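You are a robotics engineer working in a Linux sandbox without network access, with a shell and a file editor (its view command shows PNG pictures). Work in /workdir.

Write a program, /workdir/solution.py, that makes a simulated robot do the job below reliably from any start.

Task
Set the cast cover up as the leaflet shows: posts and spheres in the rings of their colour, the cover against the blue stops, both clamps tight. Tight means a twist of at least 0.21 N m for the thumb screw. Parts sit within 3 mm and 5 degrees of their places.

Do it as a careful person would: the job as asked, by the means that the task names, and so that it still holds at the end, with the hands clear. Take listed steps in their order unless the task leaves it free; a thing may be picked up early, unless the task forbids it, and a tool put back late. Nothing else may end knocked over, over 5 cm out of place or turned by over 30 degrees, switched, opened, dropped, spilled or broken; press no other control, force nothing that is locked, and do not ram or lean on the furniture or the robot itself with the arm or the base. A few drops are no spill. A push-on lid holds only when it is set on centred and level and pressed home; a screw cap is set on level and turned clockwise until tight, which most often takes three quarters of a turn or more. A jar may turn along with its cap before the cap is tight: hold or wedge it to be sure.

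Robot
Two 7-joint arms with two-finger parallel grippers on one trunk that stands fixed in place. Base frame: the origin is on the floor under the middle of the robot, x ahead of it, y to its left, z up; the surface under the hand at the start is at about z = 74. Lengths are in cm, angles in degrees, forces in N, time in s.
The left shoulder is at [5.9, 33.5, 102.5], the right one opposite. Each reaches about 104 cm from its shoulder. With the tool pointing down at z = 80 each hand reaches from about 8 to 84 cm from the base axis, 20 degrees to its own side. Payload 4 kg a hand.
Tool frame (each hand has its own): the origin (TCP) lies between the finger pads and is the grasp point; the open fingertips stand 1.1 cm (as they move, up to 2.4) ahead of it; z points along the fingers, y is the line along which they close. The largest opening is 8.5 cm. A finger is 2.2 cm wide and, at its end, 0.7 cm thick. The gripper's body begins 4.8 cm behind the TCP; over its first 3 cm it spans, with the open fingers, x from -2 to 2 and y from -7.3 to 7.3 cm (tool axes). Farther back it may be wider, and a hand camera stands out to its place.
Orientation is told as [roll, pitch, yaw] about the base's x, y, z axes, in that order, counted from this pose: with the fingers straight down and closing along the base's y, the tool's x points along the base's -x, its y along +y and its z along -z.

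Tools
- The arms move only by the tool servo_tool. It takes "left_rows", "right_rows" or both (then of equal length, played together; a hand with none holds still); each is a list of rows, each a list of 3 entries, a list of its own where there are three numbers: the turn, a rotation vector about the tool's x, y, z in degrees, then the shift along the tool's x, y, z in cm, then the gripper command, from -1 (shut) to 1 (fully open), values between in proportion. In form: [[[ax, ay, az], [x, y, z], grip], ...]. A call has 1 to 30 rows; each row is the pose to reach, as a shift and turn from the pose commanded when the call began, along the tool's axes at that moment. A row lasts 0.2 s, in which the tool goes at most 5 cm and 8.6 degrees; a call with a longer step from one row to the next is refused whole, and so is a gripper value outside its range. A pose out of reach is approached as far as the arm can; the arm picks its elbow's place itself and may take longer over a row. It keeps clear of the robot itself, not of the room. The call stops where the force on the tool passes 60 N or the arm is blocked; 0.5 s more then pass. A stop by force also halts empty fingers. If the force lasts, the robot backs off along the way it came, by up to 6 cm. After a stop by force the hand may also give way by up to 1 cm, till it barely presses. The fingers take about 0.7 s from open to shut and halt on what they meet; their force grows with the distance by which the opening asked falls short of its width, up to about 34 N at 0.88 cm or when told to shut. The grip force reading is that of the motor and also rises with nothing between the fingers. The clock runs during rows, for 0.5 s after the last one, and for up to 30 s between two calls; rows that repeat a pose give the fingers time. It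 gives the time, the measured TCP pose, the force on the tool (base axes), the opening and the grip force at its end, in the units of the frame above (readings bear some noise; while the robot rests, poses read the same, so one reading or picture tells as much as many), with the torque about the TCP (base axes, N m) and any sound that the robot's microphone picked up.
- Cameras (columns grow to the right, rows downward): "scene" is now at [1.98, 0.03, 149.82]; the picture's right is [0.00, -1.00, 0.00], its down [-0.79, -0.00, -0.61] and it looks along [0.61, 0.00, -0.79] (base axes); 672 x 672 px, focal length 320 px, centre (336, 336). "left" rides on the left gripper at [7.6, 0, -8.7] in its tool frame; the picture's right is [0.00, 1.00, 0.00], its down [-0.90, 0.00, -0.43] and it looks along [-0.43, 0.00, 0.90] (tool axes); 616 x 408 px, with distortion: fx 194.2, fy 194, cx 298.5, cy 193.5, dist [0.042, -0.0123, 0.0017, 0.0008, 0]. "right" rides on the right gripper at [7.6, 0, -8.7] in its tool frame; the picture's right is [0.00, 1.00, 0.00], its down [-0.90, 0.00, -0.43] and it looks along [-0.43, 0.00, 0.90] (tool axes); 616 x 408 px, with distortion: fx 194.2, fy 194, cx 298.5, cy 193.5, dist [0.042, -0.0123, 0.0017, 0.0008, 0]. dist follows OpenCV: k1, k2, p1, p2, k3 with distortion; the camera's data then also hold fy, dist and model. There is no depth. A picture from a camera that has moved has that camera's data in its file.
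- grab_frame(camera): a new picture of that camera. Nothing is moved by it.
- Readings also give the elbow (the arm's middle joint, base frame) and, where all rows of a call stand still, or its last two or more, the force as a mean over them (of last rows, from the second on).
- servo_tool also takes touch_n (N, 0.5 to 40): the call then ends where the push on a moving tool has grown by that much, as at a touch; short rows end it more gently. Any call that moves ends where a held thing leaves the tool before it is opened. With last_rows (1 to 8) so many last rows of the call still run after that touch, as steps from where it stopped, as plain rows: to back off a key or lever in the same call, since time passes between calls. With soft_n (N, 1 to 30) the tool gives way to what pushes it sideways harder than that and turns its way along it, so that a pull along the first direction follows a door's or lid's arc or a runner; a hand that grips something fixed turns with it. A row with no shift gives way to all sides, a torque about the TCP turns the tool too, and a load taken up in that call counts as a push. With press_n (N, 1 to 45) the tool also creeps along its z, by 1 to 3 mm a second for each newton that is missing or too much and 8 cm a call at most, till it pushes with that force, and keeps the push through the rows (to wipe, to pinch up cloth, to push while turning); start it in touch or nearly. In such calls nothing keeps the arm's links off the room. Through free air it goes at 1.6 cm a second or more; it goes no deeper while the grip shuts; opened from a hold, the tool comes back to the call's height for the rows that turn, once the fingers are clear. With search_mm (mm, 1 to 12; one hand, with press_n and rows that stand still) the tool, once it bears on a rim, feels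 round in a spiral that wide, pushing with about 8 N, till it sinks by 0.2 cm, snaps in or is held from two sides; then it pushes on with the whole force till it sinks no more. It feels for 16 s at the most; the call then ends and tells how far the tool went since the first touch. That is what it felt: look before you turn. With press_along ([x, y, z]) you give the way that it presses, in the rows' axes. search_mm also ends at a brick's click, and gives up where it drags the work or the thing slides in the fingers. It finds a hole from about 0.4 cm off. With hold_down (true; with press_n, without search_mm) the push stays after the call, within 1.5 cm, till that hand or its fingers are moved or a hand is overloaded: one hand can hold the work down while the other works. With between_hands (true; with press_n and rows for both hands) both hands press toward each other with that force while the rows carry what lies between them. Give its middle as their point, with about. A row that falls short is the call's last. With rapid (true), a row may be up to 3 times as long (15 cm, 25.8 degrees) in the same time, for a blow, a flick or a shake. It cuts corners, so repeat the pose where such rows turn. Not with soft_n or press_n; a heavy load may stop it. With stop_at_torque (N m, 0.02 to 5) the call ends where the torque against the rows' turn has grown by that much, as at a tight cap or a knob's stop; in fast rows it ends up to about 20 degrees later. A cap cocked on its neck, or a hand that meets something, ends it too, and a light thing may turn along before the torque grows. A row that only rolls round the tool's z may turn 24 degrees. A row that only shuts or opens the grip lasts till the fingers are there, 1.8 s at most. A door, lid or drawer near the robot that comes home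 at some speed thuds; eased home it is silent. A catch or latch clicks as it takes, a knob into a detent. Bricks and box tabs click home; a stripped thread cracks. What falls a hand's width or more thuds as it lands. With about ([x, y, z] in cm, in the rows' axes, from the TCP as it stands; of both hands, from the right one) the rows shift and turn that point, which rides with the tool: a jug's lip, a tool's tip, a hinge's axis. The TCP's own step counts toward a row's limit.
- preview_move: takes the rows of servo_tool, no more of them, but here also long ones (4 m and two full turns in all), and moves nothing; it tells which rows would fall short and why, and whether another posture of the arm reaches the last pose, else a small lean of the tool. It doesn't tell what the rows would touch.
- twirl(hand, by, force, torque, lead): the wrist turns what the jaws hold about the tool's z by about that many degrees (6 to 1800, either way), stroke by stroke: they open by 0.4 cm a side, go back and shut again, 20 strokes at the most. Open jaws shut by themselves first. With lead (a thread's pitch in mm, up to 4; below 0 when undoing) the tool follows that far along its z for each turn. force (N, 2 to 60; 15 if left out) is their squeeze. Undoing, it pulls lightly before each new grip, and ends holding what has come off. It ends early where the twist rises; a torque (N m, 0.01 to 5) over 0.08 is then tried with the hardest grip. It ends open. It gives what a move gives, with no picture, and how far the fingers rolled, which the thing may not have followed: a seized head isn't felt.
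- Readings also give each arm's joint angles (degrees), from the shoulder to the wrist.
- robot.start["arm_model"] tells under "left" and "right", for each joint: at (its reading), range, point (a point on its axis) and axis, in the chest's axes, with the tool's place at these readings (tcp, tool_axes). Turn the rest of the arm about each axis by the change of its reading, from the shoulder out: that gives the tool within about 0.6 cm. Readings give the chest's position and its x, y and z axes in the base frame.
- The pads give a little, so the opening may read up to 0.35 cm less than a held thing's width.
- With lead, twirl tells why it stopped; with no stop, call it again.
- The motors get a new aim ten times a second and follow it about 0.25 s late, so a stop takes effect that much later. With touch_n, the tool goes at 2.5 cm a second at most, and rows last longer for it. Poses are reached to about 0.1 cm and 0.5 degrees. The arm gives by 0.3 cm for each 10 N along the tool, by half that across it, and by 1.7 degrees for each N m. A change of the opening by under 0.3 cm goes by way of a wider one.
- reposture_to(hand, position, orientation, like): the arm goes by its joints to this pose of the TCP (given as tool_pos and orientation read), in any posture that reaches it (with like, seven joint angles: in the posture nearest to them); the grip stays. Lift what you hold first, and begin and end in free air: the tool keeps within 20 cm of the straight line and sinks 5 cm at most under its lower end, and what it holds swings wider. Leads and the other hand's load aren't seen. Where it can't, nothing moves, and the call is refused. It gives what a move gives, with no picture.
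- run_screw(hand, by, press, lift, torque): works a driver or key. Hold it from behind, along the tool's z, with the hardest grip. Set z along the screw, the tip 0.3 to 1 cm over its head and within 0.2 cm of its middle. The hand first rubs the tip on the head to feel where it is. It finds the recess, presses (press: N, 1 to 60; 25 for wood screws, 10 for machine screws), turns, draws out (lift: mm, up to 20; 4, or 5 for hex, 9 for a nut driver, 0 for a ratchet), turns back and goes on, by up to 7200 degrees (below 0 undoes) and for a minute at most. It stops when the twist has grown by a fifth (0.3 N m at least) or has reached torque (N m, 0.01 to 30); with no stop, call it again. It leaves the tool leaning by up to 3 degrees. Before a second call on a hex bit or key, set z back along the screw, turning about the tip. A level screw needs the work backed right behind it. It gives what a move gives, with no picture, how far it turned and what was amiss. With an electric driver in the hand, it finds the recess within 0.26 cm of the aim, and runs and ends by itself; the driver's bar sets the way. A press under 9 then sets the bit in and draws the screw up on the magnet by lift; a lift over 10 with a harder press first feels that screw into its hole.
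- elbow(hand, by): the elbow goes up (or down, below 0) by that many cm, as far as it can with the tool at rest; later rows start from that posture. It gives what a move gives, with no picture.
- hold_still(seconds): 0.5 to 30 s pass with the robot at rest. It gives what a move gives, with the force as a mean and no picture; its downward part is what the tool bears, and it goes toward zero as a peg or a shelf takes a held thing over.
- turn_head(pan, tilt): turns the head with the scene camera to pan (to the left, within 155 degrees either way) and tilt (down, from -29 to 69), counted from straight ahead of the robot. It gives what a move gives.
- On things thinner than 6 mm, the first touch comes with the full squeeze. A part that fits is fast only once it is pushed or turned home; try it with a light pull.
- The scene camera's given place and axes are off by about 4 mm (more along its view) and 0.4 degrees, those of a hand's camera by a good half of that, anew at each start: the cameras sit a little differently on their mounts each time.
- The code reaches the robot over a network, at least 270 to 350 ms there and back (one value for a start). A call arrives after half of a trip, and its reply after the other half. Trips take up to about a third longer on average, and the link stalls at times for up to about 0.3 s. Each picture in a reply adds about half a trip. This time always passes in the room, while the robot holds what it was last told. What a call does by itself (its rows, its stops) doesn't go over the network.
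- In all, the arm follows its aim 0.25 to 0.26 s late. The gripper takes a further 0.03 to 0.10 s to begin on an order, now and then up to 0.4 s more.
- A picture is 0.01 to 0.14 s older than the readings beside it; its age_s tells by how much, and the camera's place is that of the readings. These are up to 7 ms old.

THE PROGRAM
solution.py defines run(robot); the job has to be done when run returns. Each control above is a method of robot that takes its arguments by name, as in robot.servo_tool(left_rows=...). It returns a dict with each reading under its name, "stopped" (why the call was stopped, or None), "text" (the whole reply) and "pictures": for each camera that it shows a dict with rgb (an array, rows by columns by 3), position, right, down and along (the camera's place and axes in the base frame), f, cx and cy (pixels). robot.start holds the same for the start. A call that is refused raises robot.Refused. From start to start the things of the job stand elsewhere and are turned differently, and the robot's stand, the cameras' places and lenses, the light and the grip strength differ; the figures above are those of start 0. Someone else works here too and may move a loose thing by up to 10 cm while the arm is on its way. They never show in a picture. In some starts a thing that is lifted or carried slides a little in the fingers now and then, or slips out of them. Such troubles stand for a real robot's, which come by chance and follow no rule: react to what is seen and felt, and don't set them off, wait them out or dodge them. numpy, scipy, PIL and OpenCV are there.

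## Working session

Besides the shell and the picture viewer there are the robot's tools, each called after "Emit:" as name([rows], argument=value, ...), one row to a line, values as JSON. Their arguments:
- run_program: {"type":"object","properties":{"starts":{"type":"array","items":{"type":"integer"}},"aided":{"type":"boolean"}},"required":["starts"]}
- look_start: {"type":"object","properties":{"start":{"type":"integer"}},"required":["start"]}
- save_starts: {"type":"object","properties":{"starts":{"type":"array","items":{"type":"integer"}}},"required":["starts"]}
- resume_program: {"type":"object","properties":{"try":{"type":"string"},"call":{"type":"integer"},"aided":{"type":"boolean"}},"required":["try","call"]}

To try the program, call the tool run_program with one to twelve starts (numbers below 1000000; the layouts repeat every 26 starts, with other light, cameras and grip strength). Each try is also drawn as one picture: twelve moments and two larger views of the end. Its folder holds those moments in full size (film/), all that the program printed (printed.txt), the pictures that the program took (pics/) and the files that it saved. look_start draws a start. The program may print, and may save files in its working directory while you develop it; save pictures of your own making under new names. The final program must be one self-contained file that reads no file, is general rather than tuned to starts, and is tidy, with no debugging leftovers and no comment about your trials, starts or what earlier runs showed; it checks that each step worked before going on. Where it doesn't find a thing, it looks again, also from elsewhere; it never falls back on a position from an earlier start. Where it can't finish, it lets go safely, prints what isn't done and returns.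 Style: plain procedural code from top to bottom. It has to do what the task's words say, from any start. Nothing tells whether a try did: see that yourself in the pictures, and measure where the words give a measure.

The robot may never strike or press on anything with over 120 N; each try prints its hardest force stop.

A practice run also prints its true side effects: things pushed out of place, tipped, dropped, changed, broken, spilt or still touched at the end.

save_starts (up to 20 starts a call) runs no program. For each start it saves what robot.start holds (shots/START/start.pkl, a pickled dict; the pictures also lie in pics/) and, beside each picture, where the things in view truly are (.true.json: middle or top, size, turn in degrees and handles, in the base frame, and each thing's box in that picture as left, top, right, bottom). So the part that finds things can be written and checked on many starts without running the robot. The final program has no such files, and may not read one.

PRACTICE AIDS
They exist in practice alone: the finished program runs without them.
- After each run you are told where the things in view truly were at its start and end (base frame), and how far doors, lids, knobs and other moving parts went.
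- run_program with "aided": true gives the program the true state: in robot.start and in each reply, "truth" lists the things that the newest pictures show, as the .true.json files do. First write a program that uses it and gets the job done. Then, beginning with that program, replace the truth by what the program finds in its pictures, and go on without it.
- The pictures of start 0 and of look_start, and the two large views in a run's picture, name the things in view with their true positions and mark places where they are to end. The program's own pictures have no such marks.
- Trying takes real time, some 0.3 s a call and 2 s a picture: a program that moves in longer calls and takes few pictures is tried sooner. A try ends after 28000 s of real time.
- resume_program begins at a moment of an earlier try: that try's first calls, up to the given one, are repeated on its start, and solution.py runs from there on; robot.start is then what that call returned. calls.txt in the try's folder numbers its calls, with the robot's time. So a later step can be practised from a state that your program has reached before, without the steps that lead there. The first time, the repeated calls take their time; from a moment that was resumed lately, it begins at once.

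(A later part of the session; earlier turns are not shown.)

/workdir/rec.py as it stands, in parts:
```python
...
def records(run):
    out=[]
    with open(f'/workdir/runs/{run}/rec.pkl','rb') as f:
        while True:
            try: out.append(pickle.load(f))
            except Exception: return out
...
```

```bash
cd /workdir; cat src/g_travel.py src/x_debug.py
```

```text
# ---------------------------------------------------------------- travelling clear of everything

HAND_BALLS = np.array([(0, 0, -1, 5), (0, 0, -8, 7.5), (7, 0, -11, 4.5), (2, 0, -16, 7), (0, 0, -24, 6), (0, 0, -32, 7)])
REST_POSTURE = np.array([-34.0, 10, -45, 103, 8, 69, 77])


def hands_apart(poses, other):
    """The least room between a hand at any of these poses and the other hand."""
    balls = (np.reshape(poses, (-1, 4, 4))[:, :3] @ np.c_[HAND_BALLS[:, :3], np.ones(len(HAND_BALLS))].T).transpose(0, 2, 1)
    return (norm(balls[:, :, None] - apply(other, HAND_BALLS[:, :3]), axis=-1) - HAND_BALLS[:, 3, None] - HAND_BALLS[:, 3]).min()


def carried(hand):
    """Points on the hand and on what it holds, in the tool frame."""
    points = list(hand_skin(round(max(S['opening'][hand], S['now'][hand + '_width']), 0)))
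    if S['load'] and S['load']['hand'] == hand:
        points.append(apply(S['load']['grip'], part_skin(S['load']['kind'])))
    return np.vstack(points)


def route(hand, target):
    """The cheapest way to the target over everything on the table, and whether the joints allow it."""
    heights, points, start, routes = terrain(S['things'])[TRAVEL], carried(hand), tool(hand), []
    if norm((target - start)[:2, 3]) > 10:
        heights = np.maximum(heights, S['table'] + 6)
    for extra_roll, bow, turning in product((0, 360), (0, 10, 20), ((0, 1), (0, 0.5), (0.5, 1))):
        poses = sweep(start, target, extra_roll, turning)
        poses[:, 0, 3] -= bow * np.sin(np.linspace(0, np.pi, len(poses))) ** 0.5
        needed = poses[:, 2, 3] + np.maximum(0, 1.5 - headroom(points, poses, heights))
        needed[1:-1] = np.max([needed[:-2], needed[1:-1], needed[2:]], axis=0)
        needed = np.minimum(np.maximum.accumulate(needed), np.maximum.accumulate(needed[::-1])[::-1])
        cost = (needed - poses[:, 2, 3]).max() + bow + 0.02 * extra_roll + 4 * (turning != (0, 1))
        poses[:, 2, 3] = needed
        routes.append((cost + 25 * (hands_apart(poses, tool(OTHER[hand])) < 3), poses))
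    routes.sort(key=lambda option: option[0])
    for _, poses in routes:
        if within_joints(hand, [*sweep(start, poses[0])[::10], *poses, *sweep(poses[-1], target)[::10]]):
            return poses, True
    return min((poses for _, poses in routes), key=lambda poses: abs(np.unwrap(arm_shape(hand, poses)[2], period=360)).max() // 30), False


def pose_error(hand, target):
    return norm(target[:3, 3] - tool(hand)[:3, 3]), angle_between(tool(hand), target)


def touching(hand):
    return norm(S['now'][hand + '_wrist_force']) > 12


def settle(hand, target, tries=3, within=0.08):
    """Corrects the hand's pose until it is at the target; tells whether it came near it."""
    for _ in range(tries):
        distance, angle = pose_error(hand, target)
        if (distance < within and angle < 8 * within) or touching(hand) or follow({hand: [target]}, rest=1)['stopped']:
            break
    distance, angle = pose_error(hand, target)
    return distance < 0.5 + within and angle < 4 and not touching(hand)


def travel(hand, poses, target):
    """Up to the poses, along them and down to the target; tells whether the hand got there."""
    for path in [poses[0]], poses, [target]:
        if len(path) > 1 or pose_error(hand, path[0])[0] > 0.7:
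            if follow({hand: path})['stopped'] or touching(hand) or np.greater(pose_error(hand, path[-1]), (2, 10)).any():
                return False
    return settle(hand, target, within=0.5)


def home(hand):
    return shift(44, S['plate'][1, 3] + SIDE[hand] * 42, 99) @ pointing_down(SIDE[hand] * 135)


def blocked(hand, poses):
    """Whether these poses take the hand too near to the other one."""
    other = tool(OTHER[hand])
    return hands_apart(poses, other) < min(3, hands_apart(tool(hand), other) - 0.5)


def go(hand, target, first=True):
    """Takes the hand to the target; tells whether it got there. With first, the other hand makes way for it."""
    other, loaded = OTHER[hand], holding()
    if np.less(pose_error(hand, target), (0.5, 3)).all():
        return True
    for again in False, True:
        poses, allowed = route(hand, target)
        if again or not allowed:
            unwind(hand)
            poses, _ = route(hand, target)
        if first and (again or blocked(hand, [*poses, target])) and not go(other, home(other), first=False):
            go(hand, home(hand), first=False)
            go(other, home(other), first=False)
            poses, _ = route(hand, target)
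        if blocked(hand, [*poses, target]):
            break
        if travel(hand, poses, target):
            return True
        if loaded and not holding():
            return False
    S['failures'].append((hand, target))
    return False


def reposture(hand, angles):
    """Takes the arm to these joint angles; tells whether it got there."""
    pose = arm(hand, angles)[0] @ turn(Y * 180)
    orientation = Rotation.from_matrix(pose[:3, :3]).as_euler('xyz', degrees=True)
    reply = call('reposture_to', hand=hand, position=pose[:3, 3].tolist(), orientation=orientation.tolist(), like=angles.tolist())
    return not reply['stopped']


def unwind(hand):
    """Brings the arm back to its plain posture, high above the table; a wrist that is bent backward gets there in steps."""
    raised = shift(Z * max(0, 97 - apply(tool(hand), carried(hand))[:, 2].min())) @ tool(hand)
    follow({hand: [raised, shift(X * min(0, S['plate'][0, 3] + 2 - raised[0, 3])) @ raised] if S['plate'] is not None else [raised]})
    if not reposture(hand, REST_POSTURE):
        for wrist in np.linspace(S['now'][hand + '_joint angles'][4:], REST_POSTURE[4:], 5):
            reposture(hand, np.r_[REST_POSTURE[:4], wrist])


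# ---------------------------------------------------------------- looking

# Survey stations of the left camera: x and y from the plate, yaw and lean. The right one mirrors them in another order.
STATIONS = [(0, 26, 90, 35), (-7, 10, 170, 0), (-7, 30, 180, 0), (-2, 47, 180, 0), (3, 33, 200, 0), (16, 46, 180, 10),
            (14, 29, 180, 15), (14, 9, 180, 15), (3, 13, 170, 0)]
RIGHT_ORDER = (0, 2, 1, 8, 7, 6, 5, 4, 3)


def snap(hand):
    return make_view(hand, call('grab_frame', camera=hand)['pictures'][hand])


def survey(middle):
    """Pictures of the whole table from both hands; each new survey stands a little elsewhere."""
    offset = np.array([(0, 0), (4, 4), (-3, 2), (2, -2)][S['surveys'] % 4])
    S['surveys'] += 1
    views = []
    for hand in sorted(HANDS, key=lambda hand: SIDE[hand] * tool(hand)[1, 3]):
        S['opening'][hand] = FULL_OPENING
        unwind(hand)
    for pair in zip(STATIONS, [STATIONS[i] for i in RIGHT_ORDER]):
        paths = {}
        for hand, (x, y, yaw, lean) in zip(HANDS, pair):
            camera = shift(np.clip(middle[0] + x + offset[0], 36, middle[0] + 16), middle[1] + SIDE[hand] * (y + offset[1]), 100)
            paths[hand] = sweep(tool(hand), camera @ pointing_down(SIDE[hand] * yaw, lean) @ shift(-CAMERA_IN_TOOL))
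        follow(paths, rest=1)
        views += [snap(hand) for hand in HANDS]
    return views


def revise(things, views):
    """Fits these things anew to the views, and forgets those that are not there any more."""
    for thing in things:
        backs = nearest_views([backdrop(view, without(thing)) for view in views], centre(thing))
        known = judged(fit(thing, backs, (4, 3, 2, 2)), backs)
        if known['outline'] <= 20:
            continue
        other = refit(thing, backs)
        needed = 1.15 * known['score'] + 0.2 if known.get('credit', 1) > 1 and not known['sunk'] else 0
        if convincing(other) and other['score'] > needed and merit_of(other) > merit_of(known) and norm(centre(other) - centre(thing)) < 3:
            thing.update({'credit': 1, **other})
        elif known['match'] < 0:
            forget(thing)
        elif convincing(known) and norm(apply(known['pose'] - thing['pose'], spine(thing['kind'])[0]), axis=1).max() > 0.12:
            thing.update(known)


def search():
    """Surveys the table anew, checks the parts that the cover doesn't hide and looks for what is missing."""
    views = [prepare(view) for view in survey(S['plate'][:2, 3])]
    hidden = () if open_places('cover') else ('standoff', 'button')
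    revise([thing for thing in S['things'] if thing['kind'] in PLACES and thing['kind'] not in hidden], views)
    find_missing(views)


def inspect(thing, hand, stance):
    """Two close pictures of the thing, the last from this stance; tells whether it is still known."""
    aside = stance[:3, 1] * (1, 1, 0) * 7
    beside = min((shift(side * aside) @ stance for side in (1, -1)),
                 key=lambda pose: min(strain(hand, pose), 50) + 0.05 * norm((pose - tool(hand))[:3, 3]))
    beside = shift(Z * max(0, 1.5 - headroom(carried(hand), beside, terrain(S['things'])[TRAVEL]))) @ beside
    views = []
    for pose in beside, stance:
        go(hand, pose)
        views.append(prepare(snap(hand)))
    revise([thing, *[other for other in loose_parts() if other is not thing and spacing(thing, other) < 4]], views)
    if any(missing(kind) for kind in COUNTS):
        find_missing(views)
    return any(other is thing for other in S['things'])


def watch(hand, point, poses):
    """Sets the other hand's camera beside the point, clear of the hand's poses; tells whether it got there."""
    other, heights = OTHER[hand], terrain(S['things'])[TRAVEL]
    best, best_cost = None, 12
    for yaw, distance, height in product(range(0, 360, 15), (21, 26), (96, 99)):
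        facing = pointing_down(yaw, 56)
        toward = unit(facing[:3, 2] * (1, 1, 0))
        pose = shift(*(point - distance * toward)[:2], height) @ facing @ shift(-CAMERA_IN_TOOL)
        cost = (strain(other, pose) + 2 * (1 - abs(toward @ poses[0][:3, 1])) + 0.2 * (distance - 21) + 0.2 * (height - 96)
                + 3 * beyond(SIDE[other] * toward[1], -1, -0.5) + 0.01 * angle_between(tool(other), pose))
        if cost < best_cost and hands_apart(poses, pose) > 3.5 and headroom(carried(other), pose, heights) > 1:
            best, best_cost = pose, cost
    return best is not None and (max(pose_error(other, best)) < 3 or go(other, best, first=False))


# ---- development logging
import pickle as _pk, time as _time, traceback as _tb
_LOG = open('log.txt', 'w'); _N = [0]; _T0 = _time.time(); _REC = open('rec.pkl', 'wb')
np.set_printoptions(suppress=True, linewidth=220, precision=2)
def _log(*a):
    print('%3d %6.1f' % (_N[0], S['now']['clock']), *a, file=_LOG, flush=True)
def _rel(p):
    return (np.array(p) - S['plate'][:3, 3]).round(2) if S.get('plate') is not None else np.round(p, 2)
def _tilt(p): return float(np.degrees(np.arccos(np.clip(p[2, 2], -1, 1))))
def _state():
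    return {k: v for k, v in S.items() if k not in ('robot', 'now')} | {'now': {k: v for k, v in S['now'].items() if k not in ('pictures', 'arm_model')}}
def _rec(tag, **k):
    _pk.dump(dict(tag=tag, n=_N[0], S=_state(), **k), _REC); _REC.flush()
_call = call
def call(name, **a):
    _N[0] += 1
    try:
        r = _call(name, **a)
    except Exception as e:
        _log('REFUSED', name, e); raise
    if r['stopped'] == 'refused': _log('REFUSED', name, r['text'][:200]); return r
    if name == 'grab_frame':
        p = r['pictures'][a['camera']]; S['truth'] = r.get('truth')
        _pk.dump(dict(tag='pic', n=_N[0], hand=a['camera'], pic={k: v for k, v in p.items() if k != 'rgb'}, truth=r.get('truth'), now=_state()['now']), _REC)
        return r
    hs = [h for h in HANDS if h + '_rows' in a or a.get('hand') == h]
    opts = {k: v for k, v in a.items() if 'rows' not in k and k not in ('hand', 'like', 'press_along', 'position', 'orientation')}
    txt = ' | '.join(l for l in r['text'].split('\n') if not any(l.startswith(k) for k in ('clock', 'left_', 'right_', 'chest', 'head', 'left joints', 'right joints')))[:330]
    for h in hs:
        _log('    .', name[:5], h[0], len(a.get(h + '_rows', [])), opts or '', _rel(r[h + '_tool_pos']), 'w%.2f' % r[h + '_width'], 'F', np.round(r[h + '_wrist_force']).astype(int), 'Tz%.2f' % r[h + '_torque'][2], 'J', np.round(r[h + '_joint angles']).astype(int), r['stopped'] or '', txt)
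    return r
_snap = snap
def snap(hand):
    v = _snap(hand); v['n'] = _N[0]; return v
def _truth(kind, pose):
    names = {'standoff': 'standoff', 'rest button': 'button', 'stop post': 'post', 'datum sphere': 'sphere', 'heel pillar': 'pillar', 'clamp strap': 'strap', 'cast gearbox cover': 'cover', 'thumb screw': 'screw'}
    P = np.vstack([p['points'] for p in MODELS[kind]]); c = apply(pose, (P.min(0) + P.max(0)) / 2)
    m = min((x for x in S.get('truth') or [] if names.get(x['name']) == kind), key=lambda x: norm(c - x['centre']), default=None)
    return '' if m is None or norm(c - m['centre']) > 3 else 'ERR %s true tilt %s' % ((c - m['centre']).round(2), m['tilt'])
def _wrap(name, before=None, after=None):
    f = globals()[name]
    def g(*a, **k):
        t = _time.time(); x = before(*a, **k) if before else None
        r = f(*a, **k)
        if after: after(r, x, _time.time() - t, *a, **k)
        return r
    globals()[name] = g
def _desc(t): return '%s %s t%.0f' % (t['kind'], _rel(t['pose'][:3, 3]), _tilt(t['pose']))
def _lean(p): return float(np.degrees(np.arccos(np.clip(-p[2, 2], -1, 1))) * np.sign(p[2, 0] + 1e-9))
def _b_rev(things, views):
    _rec('revise', ids=[[o is t for o in S['things']].index(True) for t in things], views=[v.get('n') for v in views]); return [t['pose'] for t in things]
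def _a_rev(r, old, dt, things, views):
    for t, p in zip(things, old):
        gone = not any(o is t for o in S['things'])
        if len(things) < 4 or gone or t['pose'] is not p:
            _log('  revise', _desc(t), 'GONE' if gone else 'kept' if t['pose'] is p else 'moved %s' % (centre(t) - centre({'kind': t['kind'], 'pose': p})).round(2), 'placed' * placed(t), _truth(t['kind'], t['pose']), '%.1fs' % dt)
_wrap('revise', _b_rev, _a_rev)
def _b_fm(views):
    _rec('find', views=[v.get('n') for v in views]); return list(S['things'])
def _a_fm(r, old, dt, views):
    for t in S['things']:
        if not any(o is t for o in old): _log('  found', _desc(t), 'm%.2f s%.2f' % (t['match'], t['support']))
    _log('FIND %.0fs missing' % dt, {k: missing(k) for k in (*COUNTS, *FIXTURES) if missing(k)})
_wrap('find_missing', _b_fm, _a_fm)
def _a_np(p, x, dt, kind):
    if p['cost'] == np.inf: _log('PLAN', kind, 'NONE', [_desc(t) for t in loose_parts() if t['kind'] == kind])
    elif 'way' in p: _log('PLAN DRAG', _desc(p['thing']), p['hand'], p['way'], 'cost %.1f lean %.0f %.1fs' % (p['cost'], _lean(p['pick']), dt))
    else: _log('PLAN', _desc(p['thing']), p['hand'], 'to', _rel(p['goal']['pose'][:3, 3]), 'SPARE' * p['spare'], 'cost %.1f lean %.0f %.0f gap %.2f %.1fs' % (p['cost'], _lean(p['pick']), _lean(p['put']), (p['opening'] - p['width']) / 2, dt))
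_wrap('next_plan', lambda kind: _rec('plan', kind=kind), _a_np)
def _b_mg(hands):
    return S['load']['grip'], _N[0], dict(S['load'])
def _a_mg(r, x, dt, hands):
    l = S['load']; T = tool(l['hand']); a, b = T @ x[0], T @ l['grip']; tip = Z * MODELS[l['kind']][-1]['points'][:, 2].min() * (l['kind'] in ROUND)
    _rec('grip', before=x[2], views=list(range(x[1] + 1, _N[0] + 1)))
    _log('  grip', len(hands), 'tip moved', (apply(b, tip) - apply(a, tip)).round(2), 'turned', turn_of(b @ inv(a)).round(1), 'prior', _truth(l['kind'], a), 'fit', _truth(l['kind'], b))
_wrap('measure_grip', _b_mg, _a_mg)
_wrap('pick_up', None, lambda r, x, dt, p: _log('  pick', 'ok' if r else 'FAILED', 'lean %.0f' % _lean(p['pick']), 'gap %.2f' % ((p['opening'] - p['width']) / 2)))
for _n in ('push_in', 'push_screw_in', 'slide_to_stops', 'lay_down'):
    _wrap(_n, None, lambda r, x, dt, hand, pose, *a, _n=_n: _log('  ' + _n, 'ok' if r else 'FAILED', 'off', (tool(hand) - pose)[:3, 3].round(2)))
_wrap('press_down', lambda *a, **k: _log('  FEEL' if k else '  PRESS'))
_wrap('put_aside', lambda *a, **k: _log('  PUT ASIDE'))
_wrap('search', lambda *a, **k: _log('SEARCH'))
_wrap('tighten', lambda s: _log('TIGHTEN', _desc(s)), lambda r, x, dt, s: _log('  tight', r, _desc(s)))
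_wrap('turn_screw', None, lambda r, x, dt, s, **k: _log('  twirled', k, r))
_wrap('unwind', lambda h: _log('  unwind', h))
_wrap('go', None, lambda r, x, dt, hand, t, **k: r or _log('  GO FAILED', hand, _rel(t[:3, 3]), np.round(pose_error(hand, t), 1), np.round(arm_shape(hand, t))))
_wrap('watch', None, lambda r, x, dt, *a: r or _log('  NO WATCH'))
_run = run
def run(robot):
    try:
        if '_STATE' in globals():
            S.clear(); S.update(_pk.loads(_STATE)); S.update(robot=robot); _N[0] = _N0; call('hold_still', seconds=0.5); _resumed()
        else:
            _run(robot)
    except Exception:
        _LOG.write(_tb.format_exc()); _LOG.flush(); print(_tb.format_exc()[-700:])
    [_log('  final', _desc(t), placed(t), t.get('tight', '')) for t in S['things'] if t['kind'] in PLACES and (t['kind'] not in ROUND or t['kind'] == 'screw' or not placed(t))]; _rec('end'); _log('END real %.0f s' % (_time.time() - _T0), next_step()); _REC.close()
```

```bash
cd /workdir; cat src/h_handle.py
```

```text
# ---------------------------------------------------------------- picking up and setting down

def set_fingers(hand, opening):
    S['opening'][hand] = opening
    call('servo_tool', **{hand + '_rows': to_rows(tool(hand), [tool(hand)], hand)})


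def holding():
    """Whether the load is still between the fingers; if not, it counts as missing from now on."""
    load = S['load']
    if load and abs(S['now'][load['hand'] + '_width'] - load['width']) > 0.45:
        S['load'] = None
    return S['load'] is not None


def withdraw(hand, opening):
    """Opens the fingers and draws them back along their own line."""
    set_fingers(hand, opening)
    S['load'] = None
    follow({hand: [tool(hand) @ shift(-BACK_OFF * Z)]})


def reach_for(hand, pose, opening):
    """Brings the open fingers along their own line to the pose; tells whether they got there untouched."""
    S['opening'][hand] = opening
    if not go(hand, pose @ shift(-BACK_OFF * Z)):
        return False
    near = pose @ shift(-4 * Z)
    if not follow({hand: [near]}, step=0.5, touch_n=12)['stopped'] and settle(hand, near):
        if not follow({hand: [pose]}, step=0.5, touch_n=6)['stopped'] or pose_error(hand, pose)[0] < 0.3:
            return True
    follow({hand: [pose @ shift(-BACK_OFF * Z)]})
    return False


def centred(grip, kind, width):
    """A part's pose in the tool frame once the closing pads have centred and squared it."""
    holds = [hold for hold in HOLDS[kind] + SPARE_HOLDS.get(kind, []) if hold[1] == width]
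    own, _, low, high = max(holds, key=lambda hold: abs((grip @ hold[0])[1, 1]) - 0.001 * norm((grip @ hold[0])[:3, 3]))
    frame = grip @ own
    middle = apply(frame, (low + high) / 2 * Z)
    on_flats = kind == 'strap' or own[2, 2] < 0.5
    tilt = swing(frame[:3, 1], np.sign(frame[1, 1]) * Y) if on_flats else swing(frame[:3, 2], frame[:3, 2] * (1, 0, 1))
    return shift(middle * (1, 0, 1)) @ turn(tilt) @ shift(-middle) @ grip


def pick_up(plan):
    """Grasps the thing as planned and lifts it clear; tells whether it is in the hand."""
    hand, thing = plan['hand'], plan['thing']
    if not reach_for(hand, plan['pick'], plan['opening']):
        return False
    set_fingers(hand, 0)
    S['load'] = {'hand': hand, 'kind': thing['kind'], 'width': plan['width'],
                 'grip': centred(inv(tool(hand)) @ squared(thing), thing['kind'], plan['width'])}
    rise = 2.5 + (thing['kind'] == 'screw') * thing['pose'][2, 2]
    stuck = holding() and follow({hand: [shift(rise * Z) @ tool(hand)]}, step=0.5, touch_n=22)['stopped']
    if holding() and not stuck:
        S['things'] = without(thing)
        return True
    withdraw(hand, max(plan['opening'], min(S['now'][hand + '_width'] + 0.5, FULL_OPENING)))
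    if stuck and thing['kind'] == 'screw' and thing['pose'][2, 2] > 0.98:
        turn_screw(thing, by=-1800, lead=-1.25)
    else:
        forget(thing)
    return False


def turn_screw(screw, **twirl):
    """Twirls an upright thumb screw by its knob until the robot stops; returns the hand, and why it stopped."""
    maps, options = terrain(without(screw)), []
    poses = spun('screw', shift(apply(screw['pose'], 0.95 * Z))) @ pointing_down(0) @ shift(-fingertip(3.0) * Z)
    for hand in HANDS:
        costs = strain(hand, poses) + (arm_shape(hand, poses)[2] / 90) ** 2
        options.append((*best_stance(poses, costs, 3.0, maps, 0)[:2], hand))
    _, pose, hand = min(options, key=lambda option: option[0])
    if pose is None or not reach_for(hand, pose, 4.8):
        return hand, ''
    for _ in range(4):
        stopped = call('twirl', hand=hand, **twirl)['stopped']
        if stopped or S['now'][hand + '_width'] < 3.2:
            break
    withdraw(hand, 4.8)
    return hand, stopped or ''


def measure_grip(hands):
    """Corrects where the load sits in the fingers, from the pictures of these hands."""
    load = S['load']
    kind, pose = load['kind'], tool(load['hand'])
    backs = [backdrop(prepare(snap(hand)), S['things']) for hand in hands]
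    x, y, z = pose[:3, :3].T
    freedom = np.array([np.r_[0.3 * x, 0, 0, 0], np.r_[0.03 * y, 0, 0, 0], np.r_[0.3 * z, 0, 0, 0],
                        np.r_[0, 0, 0, 6 * y], np.r_[0, 0, 0, 0.7 * x], np.r_[0, 0, 0, (6 if kind == 'cover' else 0.7) * z]])
    guesses = [{'kind': kind, 'pose': shift(-sag * Z) @ pose @ turn(Y * angle) @ load['grip'], 'freedom': freedom,
                'credit': 1 / (1 + 0.1 * sag + 0.005 * abs(angle))} for sag in (0, 0.7) for angle in (0, -15, 15)]
    if len(hands) == 1:
        guesses.append({'kind': kind, 'pose': pose @ load['grip'], 'freedom': 0.02 * freedom, 'credit': AT_REST})
    found = max((judged(fit(guess, backs), backs) for guess in guesses), key=merit_of)
    if found['support'] > 0.15 and found['match'] > 0:
        load['grip'] = inv(pose) @ found['pose']


def stance_at(goal, near):
    """The tool pose that sets the load at the goal, as like this one as may be, and the opening to let go with."""
    load, maps = S['load'], terrain(S['things'])
    kind, pose = load['kind'], goal['pose']
    if kind in ROUND:
        held = near @ load['grip']
        pose = shift(pose[:3, 3] - held[:3, 3]) @ held
        pose[:3, :3] = turn(swing(held[:3, 2], goal['pose'][:3, 2]))[:3, :3] @ held[:3, :3]
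    poses = spun(kind, pose) @ inv(load['grip'])
    costs = np.minimum(strain(load['hand'], poses), 20) + angle_between(poses, near) / 15
    return best_stance(poses, costs, load['width'], maps, slack_at(kind, goal) + 0.2)[1:]


def above(pose):
    """The tool pose raised so far that the load is in plain view and clear of everything."""
    load = S['load']
    lowest = apply(pose @ load['grip'], part_skin(load['kind']))[:, 2].min()
    room = headroom(carried(load['hand']), pose, terrain(S['things'])[TRAVEL])
    return shift(Z * max(S['plate'][2, 3] + 8.5 - lowest, 1.7 - room)) @ pose


def press_down(hand, force, way=0 * X, **options):
    follow({hand: [shift(way) @ tool(hand)]}, step=0.25, rest=2, press_n=force, press_along=(-tool(hand)[2, :3]).tolist(), **options)


def push_in(hand, pose, kind):
    """Lowers the load into its hole, feeling for it if it lands on the rim; tells whether it went in."""
    depth = ENTRY[kind][0]
    if not settle(hand, shift(Z * (depth + 1.3)) @ pose):
        return False
    follow({hand: [shift(Z * depth) @ pose, shift(-0.3 * Z) @ pose]}, step=0.35, touch_n=8, soft_n=2)
    if holding() and tool(hand)[2, 3] - pose[2, 3] > depth - 0.4:
        press_down(hand, 8, search_mm=5)
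    return holding() and tool(hand)[2, 3] - pose[2, 3] < depth - 0.35


def push_screw_in(hand, pose):
    """Lowers the screw through its strap until its tip stands in the thread; tells whether it got there."""
    load = S['load']
    origin = (pose @ load['grip'])[:3, 3]
    holes = [apply(strap['pose'], SCREW_REACH * X) for strap in S['things'] if strap['kind'] == 'strap']
    aside = min((hole - origin for hole in holes), key=norm) * (1, 1, 0)
    if not push_in(hand, shift(aside + 5.25 * Z) @ pose, 'post'):
        return False
    follow({hand: [shift(2 * Z) @ pose]}, step=0.5, touch_n=8, soft_n=3)
    follow({hand: [pose]}, step=0.3, touch_n=8, soft_n=2)
    return holding() and tool(hand)[2, 3] - pose[2, 3] < 1.1


def slide_to_stops(hand, pose):
    """Lowers the cover a little short of its stops and slides it up to them; tells whether it got there."""
    inward = S['plate'][:3, :3] @ (X + Y)
    start = shift(-0.45 * inward) @ pose
    if not settle(hand, shift(2.5 * Z) @ start):
        return False
    follow({hand: [shift(0.3 * Z) @ start]}, step=0.5, touch_n=6)
    if tool(hand)[2, 3] - pose[2, 3] > 0.7:
        return False
    settle(hand, shift(0.05 * inward + 0.3 * Z) @ pose, within=0.05)
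    follow({hand: [shift(0.05 * inward - 0.3 * Z) @ pose]}, step=0.2, touch_n=6)
    return holding()


def lay_down(hand, pose):
    if not settle(hand, shift(2 * Z) @ pose, within=0.3):
        return False
    follow({hand: [shift(-0.1 * Z) @ pose]}, step=0.4, touch_n=5)
    return holding()


def set_down(goal, pose):
    """Carries the load to the goal, lets go of it there and looks at it; tells whether it got there."""
    hand, kind = S['load']['hand'], S['load']['kind']
    for _ in range(3):
        if not go(hand, above(pose)) or not holding():
            return False
        watched = goal['hole'] and watch(hand, goal['pose'][:3, 3], [tool(hand), pose, pose @ shift(-BACK_OFF * Z)])
        cameras = HANDS if watched else [hand]
        if goal['hole']:
            measure_grip(cameras)
        pose, opening = stance_at(goal, pose)
        if pose is None or (pose_error(hand, above(pose))[1] > 12 and not go(hand, above(pose))) or not holding():
            return False
        if not goal['hole']:
            done = lay_down(hand, pose)
        elif kind == 'cover':
            done = slide_to_stops(hand, pose)
        else:
            done = push_screw_in(hand, pose) if kind == 'screw' else push_in(hand, pose, kind)
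        if not holding():
            return False
        if done:
            height = (tool(hand) @ S['load']['grip'])[2, 3] - goal['pose'][2, 3]
            thing = seated(kind, shift(Z * height * (kind == 'screw')) @ goal['pose']) if goal['hole'] else lying(kind, goal['pose'])
            withdraw(hand, opening)
            S['things'].append(thing)
            revise([thing], [prepare(snap(camera)) for camera in cameras])
            return True
        follow({hand: [above(pose)]})
    return False


def put_aside():
    """Lays the load down on a free spot of the table."""
    load = S['load']
    thing = {'kind': load['kind'], 'pose': tool(load['hand']) @ load['grip']}
    for spot, _ in free_spots(terrain(S['things']), centre(thing)):
        pose = shift(spot - np.r_[centre(thing)[:2], corners(thing)[:, 2].min()]) @ tool(load['hand'])
        pose = shift(Z * max(0, S['table'] + 0.2 - apply(pose, carried(load['hand']))[:, 2].min())) @ pose
        if strain(load['hand'], pose) < np.inf and go(load['hand'], above(pose)):
            break
    else:
        pose = shift(Z * (S['table'] - corners(thing)[:, 2].min())) @ tool(load['hand'])
    follow({load['hand']: [pose]}, step=0.5, touch_n=5)
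    withdraw(load['hand'], load['width'] + 1.5)


def move_part(plan):
    """Looks closely at the part, then picks it up and sets it down as planned; tells whether nothing went amiss."""
    hand, thing, goal = plan['hand'], plan['thing'], plan['goal']
    S['hand'], S['opening'][hand] = hand, plan['opening']
    if not inspect(thing, hand, plan['pick'] @ shift(-BACK_OFF * Z)):
        return True
    checked = plan_move(hand, thing, goal, terrain(without(thing)), plan['spare'], plan['pick'])
    if checked['cost'] > plan['cost'] + 2 + S['idle'] or placed(thing):
        return True
    if not pick_up(checked):
        S['failures'].append((hand, checked['pick']))
        return False
    if set_down(goal, checked['put']):
        return True
    if holding():
        S['failures'].append((hand, checked['put']))
        put_aside()
    return False


def drag(plan):
    """Presses the shut fingertips on the part and slides it; it counts as missing until it is seen again."""
    hand = plan['hand']
    if reach_for(hand, shift(0.4 * Z) @ plan['pick'], 0):
        press_down(hand, 6)
        press_down(hand, 6, plan['way'])
        follow({hand: [tool(hand) @ shift(-BACK_OFF * Z)]})
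    S['failures'].append((hand, plan['pick']))
    S['things'] = without(plan['thing'])


def tighten(screw):
    """Turns the thumb screw in; tells whether it resists with the twist asked for and is seen down on its strap."""
    hand, stopped = turn_screw(screw, by=1800, lead=1.25, torque=TIGHTENING_TORQUE)
    place = min(places('screw'), key=lambda place: norm(place - screw['pose']))
    if 'twist' in stopped:
        screw.update(seated('screw', shift(0.3 * Z) @ place))
        watched = watch(hand, place[:3, 3], [tool(hand)])
        revise([screw], [prepare(snap(camera)) for camera in (HANDS if watched else [hand])])
    screw['tight'] = 'twist' in stopped and screw['pose'][2, 3] - place[2, 3] < 0.45
    screw['faults'] = screw.get('faults', 0) + (not screw['tight'])
    return screw['tight']


# ---------------------------------------------------------------- the job

def find_everything():
    """Finds the plate, calibrates the cameras on it and finds the things; tells whether the plate was found."""
    first = [make_view(name, picture) for name, picture in S['now']['pictures'].items()]
    place = find_plate(first)
    for _ in range(3):
        views = survey((52, 0) if place is None else place)
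        place = find_plate(views) if place is None else place
        S['plate'] = None if place is None else calibrate(views + [view for view in first if view['name'] in HANDS], place)
        if S['plate'] is not None:
            break
        place = None
    else:
        return False
    S['table'], S['things'] = S['plate'][2, 3] - PLATE_THICKNESS, [{'kind': 'plate', 'pose': S['plate']}]
    S['edges'] = np.array([[-19, -55], [40, 55]])
    S['edges'] = find_table_edges([prepare(view) for view in views])
    find_missing([prepare(view) for view in views])
    return True


def next_step():
    """The kind of part that the leaflet's first unfinished step is about, or None."""
    for kind in PLACES:
        if open_places(kind) or (kind == 'screw' and slack_screws()):
            return kind


def slack_screws():
    return [thing for thing in S['things'] if thing['kind'] == 'screw' and placed(thing) and not thing.get('tight')]


def count_lost():
    return sum(map(missing, (*COUNTS, *FIXTURES)))


def count_done():
    return sum(placed(thing) + thing.get('tight', False) for thing in S['things'])


def advance(kind):
    """Makes one move on this step; tells whether nothing went amiss."""
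    if not open_places(kind):
        return tighten(slack_screws()[0])
    plan = next_plan(kind)
    if 'way' in plan:
        drag(plan)
    return 'goal' in plan and move_part(plan)


def work():
    """Goes from move to move, with a new survey whenever something is amiss and as the last check."""
    if count_lost():
        search()
    for _ in range(90):
        kind, lost, done = next_step(), count_lost(), count_done()
        smooth = kind is not None and advance(kind)
        S['idle'] = 0 if count_done() > done else S['idle'] + 1
        if not smooth or count_lost() > lost:
            search()
            if next_step() is None or S['idle'] > 16:
                return


def run(robot):
    start = robot.start
    S.clear()
    S.update(robot=robot, now=start, arms=start['arm_model'], chest=start['chest position'],
             plate=None, things=[], load=None, failures=[], forgotten=[], surveys=0, idle=0, hand='left', tan={},
             opening=dict.fromkeys(HANDS, FULL_OPENING), mounts={name: np.eye(4) for name in start['pictures']},
             shoulder={hand: np.add(start['chest position'], start['arm_model'][hand]['point'][1]) for hand in HANDS})
    if not find_everything():
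        print('Not done: the fixture plate was not found.')
        return
    work()
    for hand in HANDS:
        go(hand, home(hand))
    print('Done.' if next_step() is None else f'Not done: the leaflet\'s steps from the {next_step()} on.')
```

```bash
cd /workdir; cat lg.sh; cat rec.py; cat dev.py; ./lg.sh 016_start2 150 | sed -n 1,400p | awk '$1>=600' | cut -c1-150 | head -150
```

```text
#!/bin/bash
grep -v '     \. ' runs/$1/log.txt | grep -v 'kept  ERR\|kept  *[0-9.]*s$\|pick ok\|push_in ok\|kept placed\|grip 2\|lay_down ok\|  unwind' | cut -c1-${2:-170}
from dev import *
import json
def records(run):
    out=[]
    with open(f'/workdir/runs/{run}/rec.pkl','rb') as f:
        while True:
            try: out.append(pickle.load(f))
            except Exception: return out
def restore(r):
    S.clear(); S['forgotten']=[]; S['idle']=0; S.update(pickle.loads(pickle.dumps(r['S'])))
def view_of(run,R,n):
    r=next(r for r in R if r['tag']=='pic' and r['n']==n); keep=S.get('now'); S['now']=r['now']
    k=[x['n'] for x in R if x['tag']=='pic'].index(n)
    f=sorted(glob.glob(f'/workdir/runs/{run}/pics/*.png'),key=lambda g:int(os.path.basename(g).split('_')[0]))[3+k]
    assert np.allclose(json.load(open(f[:-3]+'json'))['position'],r['pic']['position'],atol=0.02),f
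    v=make_view(r['hand'],dict(r['pic'],rgb=np.array(Image.open(f).convert('RGB')))); v['n']=n; v['truth']=r['truth']; S['now']=keep
    return v
import pickle,glob,time,sys,os
for f in sorted(glob.glob('/workdir/src/[a-w]*.py')): exec(compile(open(f).read(),f,'exec'))
from PIL import Image
np.set_printoptions(suppress=True,linewidth=200,precision=2)
LAY=[0,1,2,3,5,6,8,11,16,18,22,24]
def save(n,a): Image.fromarray(np.ascontiguousarray(np.clip(a,0,255).astype(np.uint8))).save('/workdir/v/'+n+'.png')
def sheet(ims,cols,n='a',sc=1):
    ims=list(ims)
    while len(ims)%cols: ims.append(ims[0]*0)
    a=np.vstack([np.hstack(ims[i:i+cols]) for i in range(0,len(ims),cols)])
    save(n,cv2.resize(a,None,fx=sc,fy=sc,interpolation=cv2.INTER_AREA if sc<1 else cv2.INTER_CUBIC))
def load(s,run='011'):
    st,O=pickle.load(open(f'/workdir/runs/{run}_start{s}/survey.pkl','rb'))
    S.clear(); S['forgotten']=[]; S['mounts']={k:np.eye(4) for k in ('left','right','scene')}; S['now']=st
    S['shoulder']={h:np.array(st['chest position'])+np.array(st['arm_model'][h]['point'][1]) for h in HANDS}
    first=[make_view(k,p) for k,p in st['pictures'].items()]
    views=[];T={}
    for o in O:
        S['now']=o['r']; views.append(make_view(o['hand'],o))
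        for t in o['truth'] or []: T[(t['name'],tuple(t['centre']))]=t
    cf=f'/workdir/v/cal{run}_{s}.pkl'
    if os.path.exists(cf): S['mounts'],S['plate']=pickle.load(open(cf,'rb'))
    else:
        S['plate']=calibrate(views+[v for v in first if v['name']!='scene'],find_plate(first)); pickle.dump((S['mounts'],S['plate']),open(cf,'wb'))
    for v in views+first: v['pose']=v['given']@S['mounts'][v['name']]
    S['table']=S['plate'][2,3]-1.6
    return views,first,list(T.values())
def rect(v,o,ex,ey,w,h,res):
    i,j=np.meshgrid((np.arange(w)-w/2)*res,(np.arange(h)-h/2)*res)
    uv=project(v,np.array(o)+i[...,None]*np.array(ex)+j[...,None]*np.array(ey)).astype(np.float32)
    return cv2.remap(v['rgb'],uv,None,cv2.INTER_CUBIC)
NAMES={'standoff':'standoff','rest button':'button','stop post':'post','datum sphere':'sphere','heel pillar':'pillar','clamp strap':'strap','cast gearbox cover':'cover','thumb screw':'screw'}
def ready(s,run='011'):
    V,F,T=load(s,run); S['edges']=np.array([[-19,-55],[45,55.]]); S['tan']={}
    for v in V: prepare(v)
    return V,F,T
def boxcentre(t):
    P=np.vstack([p['points'] for p in MODELS[t['kind']]]); return apply(t['pose'],(P.min(0)+P.max(0))/2)
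def overlay(v,things,sc=3,crop=None,others=()):
    x0,y0,x1,y1=crop or (0,0,616,408)
    M=np.float32([[sc,0,-x0*sc+(sc-1)/2],[0,sc,-y0*sc+(sc-1)/2]])
    a=np.ascontiguousarray(cv2.warpAffine(v['rgb'],M,(int((x1-x0)*sc),int((y1-y0)*sc)),flags=cv2.INTER_CUBIC).clip(0,255).astype(np.uint8))
    for t in things:
        b=backdrop(v,[o for o in [*things,*others] if o is not t])
        for p in outline(t,b)[1]:
            q=M@[*p,1]; cv2.circle(a,(int(round(q[0])),int(round(q[1]))),0 if sc<4 else 1,(0,255,0),-1)
    return a
def crops(t,V,others=(),n=6,size=220,pad=1.25):
    c=centre(t); out=[]
    def vis(v): return len(outline(t,backdrop(v,[o for o in others if o is not t]))[0])
    for v in sorted(V,key=lambda v:-vis(v))[:n]:
        uv=project(v,corners(t)); m=(uv.min(0)+uv.max(0))/2; h=max((uv.max(0)-uv.min(0)).max()/2*pad,12); h=min(h,300)
        out.append(cv2.resize(overlay(v,[t],size/2/h,(m[0]-h,m[1]-h,m[0]+h,m[1]+h),others),(size,size)))
    while len(out)<n: out.append(out[0]*0)
    return out
def full(s,run='011'):
    V,F,T=ready(s,run); S['edges']=find_table_edges(V)
    for v in V: prepare(v)
    S['things']=[{'kind':'plate','pose':S['plate']}]
    return V,F,T
def tilt(t): return np.degrees(np.arccos(np.clip(t['pose'][2,2],-1,1)))
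def report(T,verbose=True):
    used=[];out=[]
    for t in S['things'][1:]:
        c=boxcentre(t); m=min((x for x in T if NAMES[x['name']]==t['kind']),key=lambda x:norm(c-x['centre']),default=None)
        if m is not None and norm(c-m['centre'])>3: m=None
        if m: used.append(m)
        bad=m is not None and (norm(c-m['centre'])>0.22 or (abs(tilt(t)-m['tilt'])>5 and t['kind']!='strap'))
        if verbose or bad or (m is None and t['kind'] in('standoff','button','post','sphere','cover')): print('  %-11s'%t['kind'],c-[*S['plate'][:2,3],74],'t%.0f m%.2f s%.2f n%d'%(tilt(t),t['match'],t['support'],t['outline']),*( (c-m['centre'],m['tilt']) if m else ()),'BAD'*int(bad))
    for x in T:
        if not any(x is u for u in used): print('  MISSED',x['name'],np.array(x['centre'])-[*S['plate'][:2,3],74],x['tilt'])
    ms={k:missing(k) for k in (*COUNTS,*FIXTURES) if missing(k)}
    if ms: print('  missing',ms)
def extra_views(path):
    out=[]
    for o in pickle.load(open(path,'rb')):
        S['now']=o['r']; v=prepare(make_view(o['hand'],o)); v['tag']=o.get('tag'); v['truth']=o.get('truth'); out.append(v)
    return out
605 1117.3 PLAN strap [ 24.27 -28.73  -0.51] t87 right to [ 15.47 -45.98  -0.6 ]  cost 7.1 lean 44 -40 gap 0.50 1.4s
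628 1173.8   revise strap [ 15.79 -46.3   -0.6 ] t90 moved [ 0.32 -0.32  0.  ]  ERR [ 0.22 -0.12  0.04] true tilt 90 0.1s
628 1173.8 PLAN strap [ 15.79 -46.3   -0.6 ] t90 right to [-0.  12.   4.4]  cost 3.8 lean -60 30 gap 0.90 0.2s
633 1186.1   revise strap [ 15.75 -46.06  -0.6 ] t90 moved [-0.07  0.27  0.  ]  ERR [0.15 0.14 0.04] true tilt 90 0.4s
652 1222.5   revise strap [-0.  12.   4.4] t0 GONE placed ERR [ 0.05 -2.4  -0.56] true tilt 8 0.6s
652 1222.5 SEARCH
683 1262.6   revise screw [-11.96 -16.21   0.04] t94 moved [-0.01  0.02  0.01]   7.1s
683 1262.6   found strap [-0.23 14.33  5.52] t10 m0.68 s0.58
683 1262.6 FIND 17s missing {}
683 1262.6 PLAN strap [-0.23 14.33  5.52] t10 left to [-0.  12.   4.4]  cost 0.6 lean 5 10 gap 0.90 0.1s
687 1293.7   revise strap [-0.13 14.34  5.37] t6 moved [ 0.02  0.02 -0.02]  ERR [-0.09 -0.1   0.06] true tilt 8 0.3s
704 1320.1 PLAN screw [13.74 -6.02  0.02] t94 left to [ 0.  -8.   5.6]  cost 2.4 lean 34 -60 gap 0.90 0.4s
709 1329.5   revise screw [13.73 -6.07  0.06] t95 moved [-0.01 -0.05  0.06]   0.2s
716 1343.0   pick FAILED lean 35 gap 0.90
716 1343.0 SEARCH
747 1380.8   revise screw [-11.95 -16.21   0.05] t94 moved [ 0.01 -0.01  0.01]   8.4s
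747 1380.8   found screw [13.54 -6.9   0.05] t95 m0.49 s0.41
747 1380.8 FIND 9s missing {}
747 1380.8 PLAN screw [13.54 -6.9   0.05] t95 left to [-0.   8.   5.6]  cost 3.8 lean -47 50 gap 0.50 1.9s
752 1407.9   revise screw [13.54 -6.9   0.05] t95 GONE   0.2s
752 1407.9 FIND 9s missing {'screw': 1}
752 1407.9 SEARCH
783 1461.0   revise screw [-11.97 -16.23   0.02] t95 moved [-0.02 -0.01 -0.03]   6.0s
783 1461.0   found screw [13.54 -6.9   0.01] t94 m0.53 s0.44
783 1461.0 FIND 7s missing {}
783 1461.0 PLAN screw [13.54 -6.9   0.01] t94 left to [ 0.  -8.   5.6]  cost 3.7 lean -46 50 gap 0.50 0.9s
789 1485.2   revise screw [13.54 -6.9   0.01] t94 GONE   0.3s
789 1485.2 FIND 11s missing {'screw': 1}
789 1485.2 SEARCH
820 1540.3   revise screw [-11.96 -16.23   0.03] t94 moved [ 0.02 -0.    0.01]   8.4s
820 1540.3   found screw [13.85 -6.88  1.12] t134 m0.36 s0.25
820 1540.3 FIND 9s missing {}
820 1540.3 PLAN screw [-11.96 -16.23   0.03] t94 left to [-0.   8.   5.6]  cost 4.8 lean -37 60 gap 0.90 1.7s
824 1568.7   revise screw [-11.85 -16.18  -0.1 ] t95 moved [ 0.1   0.05 -0.13]   0.4s
842 1610.3   push_screw_in ok off [-0.01 -0.06  0.53]
846 1612.8   revise screw [0.02 8.03 6.28] t0 moved [0.02 0.03 0.13] placed  0.2s
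846 1612.8 PLAN screw [13.85 -6.88  1.12] t134 left to [13.94 19.48 -0.23]  cost 2.7 lean -44 9 gap 0.90 1.4s
852 1627.4   revise screw [13.85 -6.88  1.12] t134 GONE   0.3s
852 1627.4 FIND 12s missing {'screw': 1}
852 1627.4 SEARCH
883 1681.0   found screw [13.53 -6.89 -0.02] t93 m0.63 s0.45
883 1681.0 FIND 6s missing {}
883 1681.0 PLAN screw [13.53 -6.89 -0.02] t93 left to [ 0.  -8.   5.6]  cost 3.3 lean -45 50 gap 0.90 0.2s
889 1701.5   revise screw [13.53 -6.89 -0.02] t93 GONE   0.2s
889 1701.5 FIND 12s missing {'screw': 1}
889 1701.5 SEARCH
920 1755.6   found screw [13.53 -6.84 -0.15] t88 m0.46 s0.36
920 1755.6 FIND 8s missing {}
920 1755.6 PLAN screw [13.53 -6.84 -0.15] t88 left to [ 0.  -8.   5.6]  cost 2.7 lean -28 60 gap 0.90 0.3s
925 1778.3   revise screw [13.53 -6.84 -0.15] t88 GONE   0.3s
925 1778.3 FIND 12s missing {'screw': 1}
925 1778.3 SEARCH
956 1835.2   found screw [13.53 -6.89  0.04] t94 m0.53 s0.42
956 1835.2 FIND 9s missing {}
956 1835.2 PLAN screw [13.53 -6.89  0.04] t94 left to [ 0.  -8.   5.6]  cost 3.6 lean -46 50 gap 0.50 0.3s
962 1860.5   revise screw [13.53 -6.89  0.04] t94 GONE   0.3s
962 1860.5 FIND 10s missing {'screw': 1}
962 1860.5 SEARCH
993 1914.1   found screw [13.89 -6.83  1.12] t136 m0.36 s0.24
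993 1914.1 FIND 9s missing {}
993 1914.1 PLAN screw [13.89 -6.83  1.12] t136 left to [12.96 20.6  -0.23]  cost 4.1 lean 36 -19 gap 0.90 1.1s
997 1941.0   revise screw [13.36 -7.48 -0.24] t82 moved [-0.7  -0.83 -2.06]   0.3s
1011 1970.2   revise screw [12.46 20.16 -0.23] t82 moved [-0.5  -0.48  0.  ]   0.1s
1011 1970.2 PLAN screw [12.46 20.16 -0.23] t82 left to [ 0.  -8.   5.6]  cost 1.8 lean 26 -60 gap 0.90 0.2s
1023 1994.2   pick FAILED lean 26 gap 0.90
1023 1994.2 SEARCH
1054 2035.5   found screw [12.66 20.65 -0.23] t82 m0.64 s0.42
1054 2035.5 FIND 9s missing {}
1054 2035.5 PLAN screw [12.66 20.65 -0.23] t82 left to [ 0.  -8.   5.6]  cost 2.0 lean -32 50 gap 0.90 0.2s
1077 2102.6   push_screw_in ok off [-0.1  -0.04  0.41]
1081 2105.0   revise screw [-0.03 -7.98  6.34] t0 moved [-0.03  0.01  0.33] placed  0.3s
1081 2105.0 TIGHTEN screw [0.02 8.03 6.28] t0
1090 2305.7   twirled {'by': 1800, 'lead': 1.25, 'torque': 0.3} ('left', 'the twist at the wrist rose to the torque asked for')
1093 2308.3   revise screw [0.   8.07 5.47] t1 moved [ 0.    0.06 -0.43] placed  0.3s
1093 2308.3   tight True screw [0.   8.07 5.47] t1
1093 2308.3 TIGHTEN screw [-0.03 -7.98  6.34] t0
1104 2502.9   twirled {'by': 1800, 'lead': 1.25, 'torque': 0.3} ('right', 'the twist at the wrist rose to the torque asked for')
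1107 2507.3   revise screw [ 0.01 -7.94  5.57] t1 moved [ 0.01  0.06 -0.33] placed  0.2s
1107 2507.3   tight True screw [ 0.01 -7.94  5.57] t1
1107 2507.3 PLAN sphere [-16.86 -22.34  -0.3 ] t0 right to [ -8. -12.   0.]  cost 0.1 lean -10 -10 gap 0.90 0.3s
1130 2546.2 PLAN sphere [-10.02 -36.23   0.4 ] t0 right to [  8. -12.   0.]  cost 0.1 lean -10 -10 gap 0.90 0.2s
1135 2556.3   revise sphere [ -4.57 -36.03   0.5 ] t4 moved [0.14 0.08 0.1 ]  ERR [ 0.06 -0.06  0.14] true tilt 0 0.3s
1153 2585.2 PLAN sphere [ -4.57 -36.03   0.5 ] t4 right to [-8. 12.  0.]  cost 0.0 lean -6 -10 gap 0.90 0.2s
1157 2591.4   revise sphere [ -4.83 -36.11   0.4 ] t0 moved [-0.15 -0.06 -0.1 ]  ERR [-0.08 -0.11  0.05] true tilt 0 0.2s
1174 2620.5 PLAN sphere [  2.47 -23.61  -0.3 ] t0 right to [ 8. 12.  0.]  cost 0.2 lean 20 20 gap 0.90 0.1s
1196 2656.1 SEARCH
1227 2699.1 FIND 0s missing {}
1227 2699.1   final cover [0.88 0.31 3.75] t0 True 
1227 2699.1   final strap [  0.  -12.    4.4] t0 True 
1227 2699.1   final strap [-0.  12.   4.4] t0 True 
1227 2699.1   final screw [0.   8.07 5.47] t1 True True
1227 2699.1   final screw [ 0.01 -7.94  5.57] t1 True True
1227 2699.1 END real 2641 s None
```

```bash
cd /workdir; export OMP_NUM_THREADS=1; cat > u1.py <<'E'
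from rec import *
run='016_start2'; R=records(run)
print([ (r['n'],r['views']) for r in R if r['tag']=='revise' and len(r['views'])<3][:40])
pics=[r['n'] for r in R if r['tag']=='pic']; print(len(pics), len(glob.glob(f'runs/{run}/pics/*.png')))
print(sorted(os.listdir(f'runs/{run}/pics'))[:8])
E
python u1.py
```

```text
[(343, [341, 343]), (357, [357]), (362, [360, 362]), (375, [375]), (380, [378, 380]), (398, [397, 398]), (402, [400, 402]), (419, [418, 419]), (424, [422, 424]), (445, [444, 445]), (449, [447, 449]), (467, [466, 467]), (471, [469, 471]), (492, [491, 492]), (496, [494, 496]), (539, [537, 539]), (558, [557, 558]), (562, [560, 562]), (581, [580, 581]), (585, [583, 585]), (605, [604, 605]), (615, [610, 615]), (628, [628]), (633, [631, 633]), (652, [651, 652]), (687, [685, 687]), (704, [703, 704]), (709, [707, 709]), (752, [749, 752]), (789, [785, 789]), (824, [822, 824]), (846, [845, 846]), (852, [849, 852]), (889, [885, 889]), (925, [922, 925]), (962, [958, 962]), (997, [995, 997]), (1011, [1011]), (1016, [1014, 1016]), (1060, [1058, 1060])]
346 347
['1001_left.json', '1001_left.png', '1002_right.json', '1002_right.png', '1004_left.json', '1004_left.png', '1005_right.json', '1005_right.png']
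```

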